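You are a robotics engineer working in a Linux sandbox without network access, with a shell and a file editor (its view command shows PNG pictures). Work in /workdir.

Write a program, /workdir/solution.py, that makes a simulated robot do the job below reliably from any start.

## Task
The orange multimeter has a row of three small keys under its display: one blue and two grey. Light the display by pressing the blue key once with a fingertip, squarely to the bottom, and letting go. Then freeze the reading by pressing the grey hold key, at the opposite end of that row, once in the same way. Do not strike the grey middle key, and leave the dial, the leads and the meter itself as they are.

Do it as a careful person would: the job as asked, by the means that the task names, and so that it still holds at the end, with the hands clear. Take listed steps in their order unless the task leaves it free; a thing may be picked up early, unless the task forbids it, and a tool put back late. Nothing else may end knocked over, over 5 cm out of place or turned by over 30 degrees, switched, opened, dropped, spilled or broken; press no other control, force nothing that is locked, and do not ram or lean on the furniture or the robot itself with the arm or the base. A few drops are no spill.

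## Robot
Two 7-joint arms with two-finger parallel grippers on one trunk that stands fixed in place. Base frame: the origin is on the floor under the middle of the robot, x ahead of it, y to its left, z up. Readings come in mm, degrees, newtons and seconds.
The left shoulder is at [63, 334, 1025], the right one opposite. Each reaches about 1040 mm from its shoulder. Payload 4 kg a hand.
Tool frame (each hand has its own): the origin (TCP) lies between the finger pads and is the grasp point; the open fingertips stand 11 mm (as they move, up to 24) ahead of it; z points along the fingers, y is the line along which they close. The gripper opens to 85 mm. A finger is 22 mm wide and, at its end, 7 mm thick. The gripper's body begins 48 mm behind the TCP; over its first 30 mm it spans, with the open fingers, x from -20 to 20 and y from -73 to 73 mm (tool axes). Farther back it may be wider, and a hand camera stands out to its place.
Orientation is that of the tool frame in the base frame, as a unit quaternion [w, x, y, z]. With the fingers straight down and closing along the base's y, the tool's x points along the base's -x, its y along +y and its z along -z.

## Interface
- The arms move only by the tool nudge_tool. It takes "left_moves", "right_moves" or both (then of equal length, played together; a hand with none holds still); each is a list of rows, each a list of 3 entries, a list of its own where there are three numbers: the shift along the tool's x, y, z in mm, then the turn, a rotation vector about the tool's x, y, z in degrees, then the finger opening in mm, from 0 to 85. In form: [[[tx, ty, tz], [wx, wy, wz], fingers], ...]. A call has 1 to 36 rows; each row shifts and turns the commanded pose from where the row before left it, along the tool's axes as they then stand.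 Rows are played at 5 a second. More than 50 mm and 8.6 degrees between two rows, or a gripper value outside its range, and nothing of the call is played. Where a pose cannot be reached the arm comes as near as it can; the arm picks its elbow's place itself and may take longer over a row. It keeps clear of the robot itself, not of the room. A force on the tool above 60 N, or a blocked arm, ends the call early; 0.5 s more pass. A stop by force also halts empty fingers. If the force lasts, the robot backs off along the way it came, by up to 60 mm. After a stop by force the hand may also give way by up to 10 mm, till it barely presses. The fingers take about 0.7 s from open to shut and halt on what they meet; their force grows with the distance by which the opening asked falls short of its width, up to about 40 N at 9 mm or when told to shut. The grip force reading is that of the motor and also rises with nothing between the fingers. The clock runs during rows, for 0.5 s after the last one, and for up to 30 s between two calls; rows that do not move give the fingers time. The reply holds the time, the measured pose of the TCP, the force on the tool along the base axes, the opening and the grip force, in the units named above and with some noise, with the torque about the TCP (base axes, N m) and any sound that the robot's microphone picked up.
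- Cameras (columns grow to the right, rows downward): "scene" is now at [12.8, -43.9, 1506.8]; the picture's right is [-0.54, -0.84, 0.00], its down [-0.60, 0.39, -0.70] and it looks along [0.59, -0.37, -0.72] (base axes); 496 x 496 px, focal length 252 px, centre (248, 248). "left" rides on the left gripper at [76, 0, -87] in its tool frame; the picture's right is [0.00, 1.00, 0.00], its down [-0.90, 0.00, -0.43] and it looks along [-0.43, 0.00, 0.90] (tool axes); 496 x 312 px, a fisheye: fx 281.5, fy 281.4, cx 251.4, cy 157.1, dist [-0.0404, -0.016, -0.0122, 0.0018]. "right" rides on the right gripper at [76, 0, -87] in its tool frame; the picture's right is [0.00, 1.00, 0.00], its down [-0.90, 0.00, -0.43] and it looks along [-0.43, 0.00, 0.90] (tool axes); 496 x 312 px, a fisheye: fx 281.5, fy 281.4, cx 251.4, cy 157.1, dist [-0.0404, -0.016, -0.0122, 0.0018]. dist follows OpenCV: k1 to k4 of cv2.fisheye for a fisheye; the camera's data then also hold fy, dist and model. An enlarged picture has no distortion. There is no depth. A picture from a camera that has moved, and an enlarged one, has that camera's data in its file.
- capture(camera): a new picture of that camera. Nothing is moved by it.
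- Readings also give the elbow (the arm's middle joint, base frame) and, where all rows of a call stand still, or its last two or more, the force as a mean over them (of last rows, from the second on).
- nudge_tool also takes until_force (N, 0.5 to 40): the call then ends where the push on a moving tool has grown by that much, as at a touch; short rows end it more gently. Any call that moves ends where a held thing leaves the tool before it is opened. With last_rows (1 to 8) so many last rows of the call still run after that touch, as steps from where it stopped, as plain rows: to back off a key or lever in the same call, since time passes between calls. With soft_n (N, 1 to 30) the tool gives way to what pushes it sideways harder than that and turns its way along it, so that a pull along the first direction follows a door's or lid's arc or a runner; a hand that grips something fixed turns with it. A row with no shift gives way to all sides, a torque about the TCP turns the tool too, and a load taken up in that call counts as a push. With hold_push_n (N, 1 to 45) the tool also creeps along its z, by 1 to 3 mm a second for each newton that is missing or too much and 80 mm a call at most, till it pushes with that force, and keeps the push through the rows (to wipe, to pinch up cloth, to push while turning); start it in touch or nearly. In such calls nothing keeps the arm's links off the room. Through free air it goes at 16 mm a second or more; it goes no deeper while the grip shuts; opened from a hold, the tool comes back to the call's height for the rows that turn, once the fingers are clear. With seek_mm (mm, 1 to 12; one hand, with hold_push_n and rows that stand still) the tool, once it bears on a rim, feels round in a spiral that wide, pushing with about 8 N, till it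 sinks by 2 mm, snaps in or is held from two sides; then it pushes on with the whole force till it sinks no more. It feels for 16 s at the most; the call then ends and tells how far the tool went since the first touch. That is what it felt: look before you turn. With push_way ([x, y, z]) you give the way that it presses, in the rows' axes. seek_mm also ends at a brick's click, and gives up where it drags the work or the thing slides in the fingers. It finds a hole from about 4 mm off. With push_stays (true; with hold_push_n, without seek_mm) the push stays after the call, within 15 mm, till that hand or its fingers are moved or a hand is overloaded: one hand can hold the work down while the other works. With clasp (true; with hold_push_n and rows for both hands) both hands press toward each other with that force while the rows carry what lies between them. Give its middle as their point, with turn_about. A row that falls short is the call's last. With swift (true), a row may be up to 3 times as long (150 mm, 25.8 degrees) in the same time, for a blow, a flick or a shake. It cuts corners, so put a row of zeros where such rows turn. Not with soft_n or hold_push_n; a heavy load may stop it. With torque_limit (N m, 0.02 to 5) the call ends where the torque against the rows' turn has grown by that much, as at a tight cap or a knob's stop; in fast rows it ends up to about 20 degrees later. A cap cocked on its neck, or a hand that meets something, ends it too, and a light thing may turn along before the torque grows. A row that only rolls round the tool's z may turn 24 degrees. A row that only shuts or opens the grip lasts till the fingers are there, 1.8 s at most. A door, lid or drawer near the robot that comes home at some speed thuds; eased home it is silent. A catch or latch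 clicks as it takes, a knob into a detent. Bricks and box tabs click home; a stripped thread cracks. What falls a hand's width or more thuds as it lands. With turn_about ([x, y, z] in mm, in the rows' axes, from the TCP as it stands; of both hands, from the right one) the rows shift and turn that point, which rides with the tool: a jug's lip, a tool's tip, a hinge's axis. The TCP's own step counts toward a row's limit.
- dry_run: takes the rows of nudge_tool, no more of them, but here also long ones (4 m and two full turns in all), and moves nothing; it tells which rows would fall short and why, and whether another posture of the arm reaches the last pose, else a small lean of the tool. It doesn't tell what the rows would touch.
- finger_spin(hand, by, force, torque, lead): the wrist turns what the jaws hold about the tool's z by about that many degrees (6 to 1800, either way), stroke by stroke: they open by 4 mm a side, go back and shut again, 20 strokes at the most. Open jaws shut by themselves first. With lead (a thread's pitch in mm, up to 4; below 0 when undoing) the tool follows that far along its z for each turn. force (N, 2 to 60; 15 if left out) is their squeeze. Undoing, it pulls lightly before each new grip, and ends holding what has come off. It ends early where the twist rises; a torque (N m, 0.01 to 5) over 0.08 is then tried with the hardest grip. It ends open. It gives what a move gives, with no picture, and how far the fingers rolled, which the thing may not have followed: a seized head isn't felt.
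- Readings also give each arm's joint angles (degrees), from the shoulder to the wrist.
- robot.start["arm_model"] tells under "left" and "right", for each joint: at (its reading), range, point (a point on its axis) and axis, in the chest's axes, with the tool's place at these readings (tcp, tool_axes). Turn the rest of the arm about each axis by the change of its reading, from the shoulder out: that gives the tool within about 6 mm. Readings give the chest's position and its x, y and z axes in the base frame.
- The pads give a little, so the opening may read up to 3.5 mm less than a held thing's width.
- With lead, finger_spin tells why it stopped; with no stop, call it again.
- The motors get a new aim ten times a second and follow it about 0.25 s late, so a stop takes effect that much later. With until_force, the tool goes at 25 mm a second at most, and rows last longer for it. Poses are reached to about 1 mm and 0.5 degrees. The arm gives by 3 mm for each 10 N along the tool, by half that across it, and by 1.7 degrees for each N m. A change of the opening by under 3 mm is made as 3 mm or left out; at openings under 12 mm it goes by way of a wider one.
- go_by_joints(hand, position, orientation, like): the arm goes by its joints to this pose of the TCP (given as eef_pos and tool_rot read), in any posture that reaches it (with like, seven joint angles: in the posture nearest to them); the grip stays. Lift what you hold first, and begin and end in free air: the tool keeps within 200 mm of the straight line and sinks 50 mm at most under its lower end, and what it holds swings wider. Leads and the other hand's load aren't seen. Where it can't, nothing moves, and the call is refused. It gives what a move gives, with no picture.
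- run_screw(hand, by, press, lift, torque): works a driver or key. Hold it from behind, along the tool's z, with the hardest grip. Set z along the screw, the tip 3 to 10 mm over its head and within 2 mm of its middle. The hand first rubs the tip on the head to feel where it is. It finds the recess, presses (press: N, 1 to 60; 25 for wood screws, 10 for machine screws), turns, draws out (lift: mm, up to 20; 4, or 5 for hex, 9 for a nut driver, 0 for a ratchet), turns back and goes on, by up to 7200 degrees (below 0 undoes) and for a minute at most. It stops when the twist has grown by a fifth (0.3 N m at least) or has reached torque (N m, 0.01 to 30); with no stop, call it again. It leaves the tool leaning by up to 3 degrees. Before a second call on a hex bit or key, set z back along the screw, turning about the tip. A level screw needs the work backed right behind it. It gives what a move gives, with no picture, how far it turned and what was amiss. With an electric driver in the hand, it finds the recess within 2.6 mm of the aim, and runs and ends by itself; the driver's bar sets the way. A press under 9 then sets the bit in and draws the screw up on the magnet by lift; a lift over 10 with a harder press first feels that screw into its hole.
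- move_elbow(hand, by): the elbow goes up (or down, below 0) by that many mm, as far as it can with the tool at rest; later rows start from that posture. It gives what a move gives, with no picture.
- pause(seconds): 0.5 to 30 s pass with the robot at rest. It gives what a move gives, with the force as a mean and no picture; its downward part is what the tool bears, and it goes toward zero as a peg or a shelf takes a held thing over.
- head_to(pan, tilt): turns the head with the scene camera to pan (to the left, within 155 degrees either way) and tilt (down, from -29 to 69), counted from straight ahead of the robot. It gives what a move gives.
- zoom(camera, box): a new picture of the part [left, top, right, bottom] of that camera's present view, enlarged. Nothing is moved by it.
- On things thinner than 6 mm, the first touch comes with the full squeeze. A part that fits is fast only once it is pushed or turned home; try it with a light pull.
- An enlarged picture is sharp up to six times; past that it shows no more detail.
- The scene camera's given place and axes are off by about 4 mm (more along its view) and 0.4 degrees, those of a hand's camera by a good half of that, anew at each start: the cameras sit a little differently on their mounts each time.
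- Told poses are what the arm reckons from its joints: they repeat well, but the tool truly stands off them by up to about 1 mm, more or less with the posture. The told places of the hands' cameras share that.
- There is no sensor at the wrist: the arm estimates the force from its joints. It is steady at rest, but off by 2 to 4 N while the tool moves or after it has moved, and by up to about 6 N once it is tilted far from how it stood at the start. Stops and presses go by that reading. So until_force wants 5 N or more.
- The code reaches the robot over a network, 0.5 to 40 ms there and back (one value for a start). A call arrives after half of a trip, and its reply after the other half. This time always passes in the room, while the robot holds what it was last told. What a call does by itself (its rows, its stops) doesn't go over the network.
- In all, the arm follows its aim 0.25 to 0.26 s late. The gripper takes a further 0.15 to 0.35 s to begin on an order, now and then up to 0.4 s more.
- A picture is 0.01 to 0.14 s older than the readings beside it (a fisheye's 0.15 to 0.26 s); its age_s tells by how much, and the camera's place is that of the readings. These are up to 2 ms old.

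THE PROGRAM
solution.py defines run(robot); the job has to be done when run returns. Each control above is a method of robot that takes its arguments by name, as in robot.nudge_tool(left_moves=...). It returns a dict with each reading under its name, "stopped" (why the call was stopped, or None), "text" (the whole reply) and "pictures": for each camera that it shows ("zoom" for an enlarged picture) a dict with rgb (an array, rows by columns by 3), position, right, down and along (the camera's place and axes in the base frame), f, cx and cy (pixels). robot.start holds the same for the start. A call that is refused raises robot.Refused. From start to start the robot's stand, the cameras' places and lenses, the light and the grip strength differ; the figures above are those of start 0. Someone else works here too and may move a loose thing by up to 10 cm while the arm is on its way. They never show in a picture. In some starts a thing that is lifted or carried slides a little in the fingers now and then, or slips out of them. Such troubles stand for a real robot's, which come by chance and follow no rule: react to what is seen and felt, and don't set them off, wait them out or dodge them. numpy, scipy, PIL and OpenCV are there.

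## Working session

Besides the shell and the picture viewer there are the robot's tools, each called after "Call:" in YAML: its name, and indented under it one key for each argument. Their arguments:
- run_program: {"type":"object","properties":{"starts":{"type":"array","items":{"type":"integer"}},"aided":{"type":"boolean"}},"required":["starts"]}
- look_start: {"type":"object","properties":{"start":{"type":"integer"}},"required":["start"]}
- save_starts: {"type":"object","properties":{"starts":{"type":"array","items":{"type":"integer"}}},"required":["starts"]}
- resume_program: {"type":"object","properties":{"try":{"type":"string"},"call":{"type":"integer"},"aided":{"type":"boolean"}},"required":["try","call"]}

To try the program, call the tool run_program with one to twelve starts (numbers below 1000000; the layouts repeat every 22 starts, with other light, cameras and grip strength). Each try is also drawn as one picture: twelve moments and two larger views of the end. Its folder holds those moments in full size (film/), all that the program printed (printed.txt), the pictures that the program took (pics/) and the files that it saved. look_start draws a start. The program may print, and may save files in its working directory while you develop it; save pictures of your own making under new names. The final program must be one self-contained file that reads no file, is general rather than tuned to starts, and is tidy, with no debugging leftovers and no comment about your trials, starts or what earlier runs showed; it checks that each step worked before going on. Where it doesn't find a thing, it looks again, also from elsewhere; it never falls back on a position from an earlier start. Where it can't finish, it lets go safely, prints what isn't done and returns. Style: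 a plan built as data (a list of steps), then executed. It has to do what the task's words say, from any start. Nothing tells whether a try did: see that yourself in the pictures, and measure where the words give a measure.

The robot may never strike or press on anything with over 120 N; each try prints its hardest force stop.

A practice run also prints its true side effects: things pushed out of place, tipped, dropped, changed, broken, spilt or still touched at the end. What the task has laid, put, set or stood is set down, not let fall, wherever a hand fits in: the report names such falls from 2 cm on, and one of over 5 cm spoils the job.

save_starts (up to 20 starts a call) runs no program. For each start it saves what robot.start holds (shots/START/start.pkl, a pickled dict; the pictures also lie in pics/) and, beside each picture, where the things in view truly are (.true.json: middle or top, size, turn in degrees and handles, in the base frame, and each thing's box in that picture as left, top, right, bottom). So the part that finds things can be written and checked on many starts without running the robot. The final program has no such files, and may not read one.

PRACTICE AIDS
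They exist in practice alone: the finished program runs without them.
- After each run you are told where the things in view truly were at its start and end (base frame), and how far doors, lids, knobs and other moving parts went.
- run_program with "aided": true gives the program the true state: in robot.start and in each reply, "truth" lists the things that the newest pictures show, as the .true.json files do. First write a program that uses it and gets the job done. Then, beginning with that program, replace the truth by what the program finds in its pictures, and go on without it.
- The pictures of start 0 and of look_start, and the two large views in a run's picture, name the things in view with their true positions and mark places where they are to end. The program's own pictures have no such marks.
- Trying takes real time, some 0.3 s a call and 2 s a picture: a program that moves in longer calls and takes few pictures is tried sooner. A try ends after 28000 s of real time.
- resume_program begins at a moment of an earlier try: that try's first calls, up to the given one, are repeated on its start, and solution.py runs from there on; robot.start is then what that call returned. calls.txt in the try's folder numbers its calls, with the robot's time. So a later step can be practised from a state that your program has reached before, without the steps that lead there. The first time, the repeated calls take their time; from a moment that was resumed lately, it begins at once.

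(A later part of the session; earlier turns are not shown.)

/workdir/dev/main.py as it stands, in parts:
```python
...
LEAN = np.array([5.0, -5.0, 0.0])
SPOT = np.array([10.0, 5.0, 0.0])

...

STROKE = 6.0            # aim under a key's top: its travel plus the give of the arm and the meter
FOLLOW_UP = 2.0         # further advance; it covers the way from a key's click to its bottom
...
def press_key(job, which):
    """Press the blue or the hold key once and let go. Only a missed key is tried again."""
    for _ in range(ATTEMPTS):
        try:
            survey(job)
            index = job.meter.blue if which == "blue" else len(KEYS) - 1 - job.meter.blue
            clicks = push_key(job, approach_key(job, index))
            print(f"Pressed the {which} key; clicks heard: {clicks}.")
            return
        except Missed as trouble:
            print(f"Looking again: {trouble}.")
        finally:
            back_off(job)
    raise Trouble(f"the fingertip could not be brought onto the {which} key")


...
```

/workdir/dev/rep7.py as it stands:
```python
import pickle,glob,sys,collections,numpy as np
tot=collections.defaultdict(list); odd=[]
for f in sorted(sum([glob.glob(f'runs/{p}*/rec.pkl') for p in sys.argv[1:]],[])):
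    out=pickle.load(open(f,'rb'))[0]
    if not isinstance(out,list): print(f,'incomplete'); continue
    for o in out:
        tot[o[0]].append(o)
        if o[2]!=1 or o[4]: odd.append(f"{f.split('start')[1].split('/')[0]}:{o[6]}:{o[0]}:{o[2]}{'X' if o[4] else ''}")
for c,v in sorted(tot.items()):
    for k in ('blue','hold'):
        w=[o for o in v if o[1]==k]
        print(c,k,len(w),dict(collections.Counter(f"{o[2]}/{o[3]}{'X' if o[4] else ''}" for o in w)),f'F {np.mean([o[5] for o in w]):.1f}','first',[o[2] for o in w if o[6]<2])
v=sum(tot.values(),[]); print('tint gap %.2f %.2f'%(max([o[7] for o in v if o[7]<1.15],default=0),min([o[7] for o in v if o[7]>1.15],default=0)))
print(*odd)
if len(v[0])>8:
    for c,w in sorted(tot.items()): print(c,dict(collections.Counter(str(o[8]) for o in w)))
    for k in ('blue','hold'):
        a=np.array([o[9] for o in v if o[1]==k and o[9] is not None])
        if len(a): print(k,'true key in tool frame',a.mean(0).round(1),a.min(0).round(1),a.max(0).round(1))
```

Call:
run_program:
  starts: [2013,2316,2821,111,2215,3124]
  aided: true

```text
start 2013: the program ran to its end; ended at 305 s after 293 calls; force stops 0; side effects: none; picture: runs/019_start2013/film.png
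truly, at the start (base frame, mm): multimeter light key middle [596.0, -325.0, 881.0], slid to -0.0 (shut 0.0, open 2.0); multimeter hold key middle [629.0, -290.0, 881.0], slid to -0.0 (shut 0.0, open 2.0); multimeter max key middle [612.0, -307.0, 881.0], slid to -0.0 (shut 0.0, open 2.0); red lead plug middle [528.0, -266.0, 843.0], turned -133.0 degrees; red test probe middle [459.0, -351.0, 786.0], turned 95.0 degrees; black test probe middle [422.0, -202.0, 786.0], turned 21.0 degrees; multimeter dial middle [578.0, -275.0, 857.0], turned to 45.0 degrees (shut 0.0, open 135.0); multimeter middle [612.0, -307.0, 853.0], turned -133.0 degrees; red test lead middle [353.0, -385.0, 728.0]; grey spare lead middle [557.0, -393.0, 782.0]; black test lead middle [336.0, -269.0, 689.0]; power board mains plug middle [484.0, 216.0, 824.0], turned -90.0 degrees; backlight strip middle [645.0, -18.0, 804.0], turned -90.0 degrees; backlight strip middle [645.0, 14.0, 804.0], turned -90.0 degrees; backlight strip middle [645.0, 46.0, 804.0], turned -90.0 degrees; lid middle [723.0, -454.0, 1055.0], turned -150.0 degrees
truly, at the end (base frame, mm): multimeter light key middle [597.0, -325.0, 879.0], slid to -0.0 (shut 0.0, open 2.0); multimeter hold key middle [628.0, -288.0, 879.0], slid to -0.0 (shut 0.0, open 2.0); multimeter max key middle [612.0, -307.0, 879.0], slid to -0.0 (shut 0.0, open 2.0); multimeter dial middle [575.0, -276.0, 856.0], turned to 45.0 degrees (shut 0.0, open 135.0); black lead plug middle [537.0, -256.0, 843.0], turned -130.0 degrees; red lead plug middle [525.0, -270.0, 843.0], turned -130.0 degrees; multimeter middle [612.0, -306.0, 852.0], turned -130.0 degrees; lid middle [723.0, -454.0, 1055.0], turned -150.0 degrees; water bottle middle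 [723.0, -454.0, 976.0], turned -150.0 degrees; grey spare lead middle [557.0, -393.0, 782.0]; red test probe middle [460.0, -352.0, 786.0], turned 95.0 degrees; black spare lead middle [688.0, -212.0, 782.0]; black test probe middle [422.0, -202.0, 786.0], turned 21.0 degrees; backlight strip middle [645.0, -114.0, 804.0], turned -90.0 degrees; backlight strip middle [645.0, -82.0, 804.0], turned -90.0 degrees; black power adapter middle [604.0, -449.0, 794.0], turned -84.0 degrees
truly, parts that move: multimeter light key slides from 0 (shut) to 2 (open) mm: -0 at the start, -0 to 1.5 on the way, -0 at the end; multimeter hold key slides from 0 (shut) to 2 (open) mm: -0 at the start, -0 to 1.5 on the way, -0 at the end; multimeter max key slides from 0 (shut) to 2 (open) mm: -0 at the start, -0 to -0 on the way, -0 at the end; multimeter dial turns from 0 (shut) to 135 (open) degrees: 45 at the start, 45 to 45 on the way, 45 at the end

start 2316: the program ran to its end; ended at 315 s after 298 calls; force stops 0; side effects: none; picture: runs/019_start2316/film.png
truly, at the start (base frame, mm): multimeter light key middle [696.0, -375.0, 881.0], slid to -0.0 (shut 0.0, open 2.0); multimeter hold key middle [729.0, -340.0, 881.0], slid to -0.0 (shut 0.0, open 2.0); multimeter max key middle [712.0, -357.0, 881.0], slid to -0.0 (shut 0.0, open 2.0); red test probe middle [559.0, -402.0, 786.0], turned 95.0 degrees; red test lead middle [453.0, -435.0, 728.0]; red lead plug middle [628.0, -316.0, 843.0], turned -133.0 degrees; black test probe middle [521.0, -252.0, 786.0], turned 21.0 degrees; multimeter dial middle [678.0, -325.0, 857.0], turned to 45.0 degrees (shut 0.0, open 135.0); grey spare lead middle [657.0, -443.0, 782.0]; multimeter middle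 [712.0, -358.0, 853.0], turned -133.0 degrees; black test lead middle [436.0, -319.0, 689.0]; power board mains plug middle [584.0, 166.0, 824.0], turned -90.0 degrees; black power adapter middle [704.0, -500.0, 794.0], turned -84.0 degrees; lid middle [823.0, -504.0, 1055.0], turned -150.0 degrees; water bottle middle [823.0, -504.0, 976.0], turned -150.0 degrees; hanging cord plug middle [799.0, -461.0, 857.0], turned 180.0 degrees
truly, at the end (base frame, mm): multimeter light key middle [697.0, -375.0, 880.0], slid to -0.0 (shut 0.0, open 2.0); multimeter hold key middle [728.0, -338.0, 880.0], slid to -0.0 (shut 0.0, open 2.0); multimeter max key middle [712.0, -356.0, 880.0], slid to -0.0 (shut 0.0, open 2.0); multimeter dial middle [676.0, -326.0, 856.0], turned to 45.0 degrees (shut 0.0, open 135.0); black lead plug middle [638.0, -305.0, 843.0], turned -130.0 degrees; red lead plug middle [626.0, -319.0, 843.0], turned -130.0 degrees; multimeter middle [712.0, -356.0, 852.0], turned -130.0 degrees; lid middle [823.0, -504.0, 1055.0], turned -150.0 degrees; water bottle middle [823.0, -504.0, 976.0], turned -150.0 degrees; red test probe middle [559.0, -402.0, 786.0], turned 95.0 degrees; grey spare lead middle [657.0, -443.0, 782.0]; black spare lead middle [788.0, -263.0, 782.0]; black test probe middle [521.0, -252.0, 786.0], turned 21.0 degrees; backlight strip middle [745.0, -164.0, 804.0], turned -90.0 degrees; backlight strip middle [745.0, -132.0, 804.0], turned -90.0 degrees; black power adapter middle [704.0, -500.0, 794.0], turned -84.0 degrees
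truly, parts that move: multimeter light key slides from 0 (shut) to 2 (open) mm: -0 at the start, -0 to 1.5 on the way, -0 at the end; multimeter hold key slides from 0 (shut) to 2 (open) mm: -0 at the start, -0 to 1.5 on the way, -0 at the end; multimeter max key slides from 0 (shut) to 2 (open) mm: -0 at the start, -0 to -0 on the way, -0 at the end; multimeter dial turns from 0 (shut) to 135 (open) degrees: 45 at the start, 45 to 45 on the way, 45 at the end; multimeter tilt stand turns from 0 (shut) to 45 (open) degrees: -0 at the start, -0 to -0 on the way, -0 at the end

start 2821: the program ran to its end; ended at 299 s after 293 calls; force stops 0; side effects: none; picture: runs/019_start2821/film.png
truly, at the start (base frame, mm): multimeter light key middle [646.0, -325.0, 881.0], slid to -0.0 (shut 0.0, open 2.0); multimeter hold key middle [679.0, -290.0, 881.0], slid to -0.0 (shut 0.0, open 2.0); multimeter max key middle [662.0, -307.0, 881.0], slid to -0.0 (shut 0.0, open 2.0); backlight strip middle [695.0, -18.0, 804.0], turned -90.0 degrees; backlight strip middle [695.0, -50.0, 804.0], turned -90.0 degrees; backlight strip middle [695.0, -82.0, 804.0], turned -90.0 degrees; backlight strip middle [695.0, 14.0, 804.0], turned -90.0 degrees; black lead plug middle [591.0, -253.0, 843.0], turned -133.0 degrees; backlight strip middle [695.0, 46.0, 804.0], turned -90.0 degrees; backlight strip middle [695.0, -114.0, 804.0], turned -90.0 degrees; red lead plug middle [578.0, -266.0, 843.0], turned -133.0 degrees; multimeter dial middle [628.0, -275.0, 857.0], turned to 45.0 degrees (shut 0.0, open 135.0); backlight strip middle [695.0, 78.0, 804.0], turned -90.0 degrees; black test probe middle [472.0, -202.0, 786.0], turned 21.0 degrees; red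 test probe middle [509.0, -351.0, 786.0], turned 95.0 degrees; power board mains plug middle [534.0, 216.0, 824.0], turned -90.0 degrees
truly, at the end (base frame, mm): multimeter light key middle [646.0, -325.0, 879.0], slid to -0.0 (shut 0.0, open 2.0); multimeter hold key middle [677.0, -289.0, 879.0], slid to -0.0 (shut 0.0, open 2.0); multimeter max key middle [661.0, -307.0, 879.0], slid to -0.0 (shut 0.0, open 2.0); multimeter dial middle [625.0, -276.0, 856.0], turned to 45.0 degrees (shut 0.0, open 135.0); black lead plug middle [587.0, -255.0, 843.0], turned -130.0 degrees; red lead plug middle [575.0, -269.0, 843.0], turned -130.0 degrees; multimeter middle [661.0, -307.0, 852.0], turned -130.0 degrees; lid middle [773.0, -454.0, 1055.0], turned -150.0 degrees; water bottle middle [773.0, -454.0, 976.0], turned -150.0 degrees; red test probe middle [510.0, -352.0, 786.0], turned 95.0 degrees; grey spare lead middle [607.0, -393.0, 782.0]; power board mains plug middle [534.0, 216.0, 824.0], turned -90.0 degrees; black spare lead middle [738.0, -212.0, 782.0]; black test probe middle [472.0, -202.0, 786.0], turned 21.0 degrees; backlight strip middle [695.0, -114.0, 804.0], turned -90.0 degrees; backlight strip middle [695.0, -82.0, 804.0], turned -90.0 degrees
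truly, parts that move: multimeter light key slides from 0 (shut) to 2 (open) mm: -0 at the start, -0 to 1.5 on the way, -0 at the end; multimeter hold key slides from 0 (shut) to 2 (open) mm: -0 at the start, -0 to 1.5 on the way, -0 at the end; multimeter max key slides from 0 (shut) to 2 (open) mm: -0 at the start, -0 to -0 on the way, -0 at the end; multimeter dial turns from 0 (shut) to 135 (open) degrees: 45 at the start, 45 to 45 on the way, 45 at the end

start 111: the program ran to its end; ended at 297 s after 294 calls; force stops 0; side effects: none; picture: runs/019_start111/film.png
truly, at the start (base frame, mm): multimeter light key middle [596.0, -325.0, 881.0], slid to -0.0 (shut 0.0, open 2.0); multimeter hold key middle [629.0, -290.0, 881.0], slid to -0.0 (shut 0.0, open 2.0); multimeter max key middle [612.0, -307.0, 881.0], slid to -0.0 (shut 0.0, open 2.0); red test probe middle [459.0, -352.0, 786.0], turned 95.0 degrees; red lead plug middle [528.0, -266.0, 843.0], turned -133.0 degrees; black test probe middle [421.0, -202.0, 786.0], turned 21.0 degrees; red test lead middle [353.0, -385.0, 728.0]; multimeter dial middle [578.0, -275.0, 857.0], turned to 45.0 degrees (shut 0.0, open 135.0); power board mains plug middle [484.0, 216.0, 824.0], turned -90.0 degrees; backlight strip middle [645.0, -18.0, 804.0], turned -90.0 degrees; backlight strip middle [645.0, 14.0, 804.0], turned -90.0 degrees; backlight strip middle [645.0, 46.0, 804.0], turned -90.0 degrees; backlight strip middle [645.0, -50.0, 804.0], turned -90.0 degrees; backlight strip middle [645.0, 78.0, 804.0], turned -90.0 degrees; backlight strip middle [645.0, -82.0, 804.0], turned -90.0 degrees; multimeter middle [612.0, -308.0, 853.0], turned -133.0 degrees
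truly, at the end (base frame, mm): multimeter light key middle [597.0, -325.0, 879.0], slid to -0.0 (shut 0.0, open 2.0); multimeter hold key middle [627.0, -288.0, 879.0], slid to -0.0 (shut 0.0, open 2.0); multimeter max key middle [612.0, -307.0, 879.0], slid to -0.0 (shut 0.0, open 2.0); multimeter dial middle [575.0, -276.0, 856.0], turned to 45.0 degrees (shut 0.0, open 135.0); black lead plug middle [537.0, -256.0, 843.0], turned -130.0 degrees; red lead plug middle [525.0, -269.0, 843.0], turned -130.0 degrees; multimeter middle [612.0, -306.0, 852.0], turned -130.0 degrees; lid middle [723.0, -454.0, 1055.0], turned -150.0 degrees; water bottle middle [723.0, -454.0, 976.0], turned -150.0 degrees; red test probe middle [459.0, -352.0, 786.0], turned 95.0 degrees; grey spare lead middle [557.0, -393.0, 782.0]; black spare lead middle [688.0, -213.0, 782.0]; backlight strip middle [645.0, -114.0, 804.0], turned -90.0 degrees; black test probe middle [421.0, -202.0, 786.0], turned 21.0 degrees; backlight strip middle [645.0, -82.0, 804.0], turned -90.0 degrees; black power adapter middle [604.0, -450.0, 794.0], turned -84.0 degrees
truly, parts that move: multimeter light key slides from 0 (shut) to 2 (open) mm: -0 at the start, -0 to 1.5 on the way, -0 at the end; multimeter hold key slides from 0 (shut) to 2 (open) mm: -0 at the start, -0 to 1.5 on the way, -0 at the end; multimeter max key slides from 0 (shut) to 2 (open) mm: -0 at the start, -0 to -0 on the way, -0 at the end; multimeter dial turns from 0 (shut) to 135 (open) degrees: 45 at the start, 45 to 45 on the way, 45 at the end

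start 2215: the program ran to its end; ended at 293 s after 291 calls; force stops 0; side effects: none; picture: runs/019_start2215/film.png
truly, at the start (base frame, mm): multimeter light key middle [646.0, -325.0, 881.0], slid to -0.0 (shut 0.0, open 2.0); multimeter hold key middle [679.0, -290.0, 881.0], slid to -0.0 (shut 0.0, open 2.0); multimeter max key middle [662.0, -307.0, 881.0], slid to -0.0 (shut 0.0, open 2.0); power board mains plug middle [534.0, 216.0, 824.0], turned -90.0 degrees; black test probe middle [471.0, -202.0, 786.0], turned 21.0 degrees; multimeter dial middle [628.0, -275.0, 857.0], turned to 45.0 degrees (shut 0.0, open 135.0); red test probe middle [509.0, -352.0, 786.0], turned 95.0 degrees; backlight strip middle [695.0, 46.0, 804.0], turned -90.0 degrees; backlight strip middle [695.0, -18.0, 804.0], turned -90.0 degrees; backlight strip middle [695.0, 14.0, 804.0], turned -90.0 degrees; backlight strip middle [695.0, 78.0, 804.0], turned -90.0 degrees; backlight strip middle [695.0, -50.0, 804.0], turned -90.0 degrees; backlight strip middle [695.0, -82.0, 804.0], turned -90.0 degrees; multimeter middle [662.0, -308.0, 853.0], turned -133.0 degrees; backlight strip middle [695.0, -114.0, 804.0], turned -90.0 degrees; red test lead middle [403.0, -385.0, 728.0]
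truly, at the end (base frame, mm): multimeter light key middle [647.0, -325.0, 879.0], slid to -0.0 (shut 0.0, open 2.0); multimeter hold key middle [678.0, -288.0, 879.0], slid to -0.0 (shut 0.0, open 2.0); multimeter max key middle [662.0, -306.0, 879.0], slid to -0.0 (shut 0.0, open 2.0); multimeter dial middle [626.0, -276.0, 856.0], turned to 45.0 degrees (shut 0.0, open 135.0); black lead plug middle [587.0, -255.0, 843.0], turned -130.0 degrees; red lead plug middle [576.0, -269.0, 843.0], turned -130.0 degrees; multimeter middle [662.0, -306.0, 852.0], turned -130.0 degrees; water bottle middle [773.0, -454.0, 976.0], turned -150.0 degrees; grey spare lead middle [607.0, -393.0, 782.0]; red test probe middle [509.0, -352.0, 786.0], turned 95.0 degrees; black spare lead middle [738.0, -213.0, 782.0]; black test probe middle [471.0, -202.0, 786.0], turned 21.0 degrees; backlight strip middle [695.0, -114.0, 804.0], turned -90.0 degrees; power board mains plug middle [534.0, 216.0, 824.0], turned -90.0 degrees; black power adapter middle [654.0, -450.0, 794.0], turned -84.0 degrees; backlight strip middle [695.0, -82.0, 804.0], turned -90.0 degrees
truly, parts that move: multimeter light key slides from 0 (shut) to 2 (open) mm: -0 at the start, -0 to 1.5 on the way, -0 at the end; multimeter hold key slides from 0 (shut) to 2 (open) mm: -0 at the start, -0 to 1.5 on the way, -0 at the end; multimeter max key slides from 0 (shut) to 2 (open) mm: -0 at the start, -0 to -0 on the way, -0 at the end; multimeter dial turns from 0 (shut) to 135 (open) degrees: 45 at the start, 45 to 45 on the way, 45 at the end; multimeter tilt stand turns from 0 (shut) to 45 (open) degrees: -0 at the start, -0 to -0 on the way, -0 at the end

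start 3124: the program ran to its end; ended at 309 s after 301 calls; force stops 0; side effects: none; picture: runs/019_start3124/film.png
truly, at the start (base frame, mm): multimeter light key middle [696.0, -375.0, 881.0], slid to -0.0 (shut 0.0, open 2.0); multimeter hold key middle [729.0, -340.0, 881.0], slid to -0.0 (shut 0.0, open 2.0); multimeter max key middle [712.0, -357.0, 881.0], slid to -0.0 (shut 0.0, open 2.0); red test probe middle [559.0, -401.0, 786.0], turned 95.0 degrees; power board mains plug middle [584.0, 166.0, 824.0], turned -90.0 degrees; red lead plug middle [628.0, -316.0, 843.0], turned -133.0 degrees; backlight strip middle [745.0, -68.0, 804.0], turned -90.0 degrees; backlight strip middle [745.0, -36.0, 804.0], turned -90.0 degrees; backlight strip middle [745.0, -4.0, 804.0], turned -90.0 degrees; black lead plug middle [641.0, -303.0, 843.0], turned -133.0 degrees; backlight strip middle [745.0, -100.0, 804.0], turned -90.0 degrees; red test lead middle [453.0, -435.0, 728.0]; black test probe middle [522.0, -252.0, 786.0], turned 21.0 degrees; multimeter dial middle [678.0, -325.0, 857.0], turned to 45.0 degrees (shut 0.0, open 135.0); backlight strip middle [745.0, -132.0, 804.0], turned -90.0 degrees; backlight strip middle [745.0, 28.0, 804.0], turned -90.0 degrees
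truly, at the end (base frame, mm): multimeter light key middle [697.0, -375.0, 880.0], slid to -0.0 (shut 0.0, open 2.0); multimeter hold key middle [728.0, -338.0, 879.0], slid to -0.0 (shut 0.0, open 2.0); multimeter max key middle [712.0, -356.0, 880.0], slid to -0.0 (shut 0.0, open 2.0); multimeter dial middle [676.0, -326.0, 856.0], turned to 45.0 degrees (shut 0.0, open 135.0); black lead plug middle [637.0, -305.0, 843.0], turned -130.0 degrees; red lead plug middle [626.0, -319.0, 843.0], turned -130.0 degrees; multimeter middle [712.0, -356.0, 852.0], turned -130.0 degrees; power board mains plug middle [584.0, 166.0, 824.0], turned -90.0 degrees; lid middle [823.0, -504.0, 1055.0], turned -150.0 degrees; water bottle middle [823.0, -504.0, 976.0], turned -150.0 degrees; red test probe middle [559.0, -402.0, 786.0], turned 95.0 degrees; grey spare lead middle [657.0, -443.0, 782.0]; black spare lead middle [788.0, -262.0, 782.0]; black test probe middle [522.0, -252.0, 786.0], turned 21.0 degrees; backlight strip middle [745.0, -164.0, 804.0], turned -90.0 degrees; backlight strip middle [745.0, -132.0, 804.0], turned -90.0 degrees
truly, parts that move: multimeter light key slides from 0 (shut) to 2 (open) mm: -0 at the start, -0 to 1.5 on the way, -0 at the end; multimeter hold key slides from 0 (shut) to 2 (open) mm: -0 at the start, -0 to 1.5 on the way, -0 at the end; multimeter max key slides from 0 (shut) to 2 (open) mm: -0 at the start, -0 to -0 on the way, -0 at the end; multimeter dial turns from 0 (shut) to 135 (open) degrees: 45 at the start, 45 to 45 on the way, 45 at the end; multimeter tilt stand turns from 0 (shut) to 45 (open) degrees: -0 at the start, -0 to -0 on the way, -0 at the end
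```

```bash
cd /workdir && cp dev/main.py solution.py; python3 dev/rep7.py 019
```

```text
s5.5 blue 42 {'1/0': 42} F 3.9 first [1, 1, 1]
s5.5 hold 42 {'1/0': 40, '1/1': 1, '2/0': 1} F 3.5 first [1, 1, 1]
s6 blue 42 {'1/0': 42} F 4.0 first []
s6 hold 42 {'1/0': 41, '1/1': 1} F 3.7 first []
s8 blue 42 {'1/0': 42} F 5.5 first [1]
s8 hold 42 {'1/0': 42} F 4.1 first [1]
s8lean8 blue 42 {'1/0': 42} F 5.5 first [1, 1]
s8lean8 hold 42 {'1/0': 41, '1/1': 1} F 4.2 first [1, 1]
tint gap 1.02 1.49
3124:49:s5.5:2
s5.5 {'[1.5]': 62, '[1.5, 1.5]': 17, '[1.4, 1.5]': 1, '[1.2, 1.5]': 1, '[1.3, 1.5]': 2, '[1.2]': 1}
s6 {'[1.5]': 77, '[1.5, 1.5]': 6, '[1.4]': 1}
s8 {'[1.5]': 80, '[1.5, 1.5]': 4}
s8lean8 {'[1.5]': 81, '[1.5, 1.5]': 3}
blue true key in tool frame [11.8  5.7 30.6] [ 9.4  3.4 28.3] [14.1  8.7 32.9]
hold true key in tool frame [12.5 -5.3 30.4] [ 9.6 -7.9 28.1] [15.4 -2.5 33.1]
```

```bash
cd /workdir && python3 - <<'E'
s=open('dev/main.py').read()
def rep(a,b):
    global s
    assert s.count(a)==1,a
    s=s.replace(a,b)
rep("STROKE = 6.0  ","STROKE = 7.0  ")
rep("SPOT = np.array([10.0, 5.0, 0.0])","SPOT = np.array([8.5, 4.5, 0.0])")
rep('''            print(f"Pressed the {which} key; clicks heard: {clicks}.")
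''','''            doubt = " It may have switched more than once." if clicks > 1 else ""
            print(f"Pressed the {which} key; clicks heard: {clicks}.{doubt}")
''')
open('dev/main.py','w').write(s)
E
cp dev/main.py solution.py; md5sum solution.py; python3 -m pyflakes solution.py 2>/dev/null; awk 'length>101' solution.py; diff dev/main_v2_final.py solution.py | grep '^>' | head -50
```

```text
b0edf0cb050fe42f7a386c5e172f500d  solution.py
> The meter's face is found from the outlines of its display and keys. Each key is pressed with the
> right hand's shut fingertips, in one stroke square to that face that is heard and felt.
> FINGER_END = Patch((0.0, 0.0, 0.0), (11.0, 7.0))
> 
> # The hand leans a little, so that the fingertip bears on a key at one spot and cannot chatter.
> # This spot lies just inside a corner of the finger end.
> LEAN = np.array([5.0, -5.0, 0.0])
> SPOT = np.array([8.5, 4.5, 0.0])
> STROKE = 7.0            # aim under a key's top: its travel plus the give of the arm and the meter
>         """How far the fingertip's lowest corner is under the xy plane of a frame."""
>         corners = self.tool().to_base(self.fingertip + FINGER_END.corners())
>         return frame.to_local(corners)[:, 2].max()
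>     def advance(self, frame, way, **options):
>         """Shift the right hand along the z of a frame."""
>         self.nudge("right", way * frame.axes[:, 2] @ self.tool().axes, **options)
> 
>     def tool_over(self, face, key, height):
>         """The leaning tool frame at a height over an end key, its bulk away from the middle key."""
>         inward = -np.sign(key.centre[1])
>         over = face.moved(np.add(key.centre, (0, 0, -height)), LEAN * (inward, 1, 1))
>         return over.moved(-self.fingertip - SPOT * (1, inward, 1))
> 
>         job.advance(job.meter.face, -way)
>     key = KEYS[index]
>     job.move_to(job.tool_over(job.meter.face, key, HOVER))
>     job.move_to(job.tool_over(face, key, NEAR))
>     return face.moved(key.centre)
>     for number, way in enumerate((STROKE - job.depth_in(key), FOLLOW_UP, FOLLOW_UP)):
>         job.advance(key, way, pace=PRESS_PACE)
>                 job.advance(key, FOLLOW_UP, pace=PRESS_PACE)
>             doubt = " It may have switched more than once." if clicks > 1 else ""
>             print(f"Pressed the {which} key; clicks heard: {clicks}.{doubt}")
```

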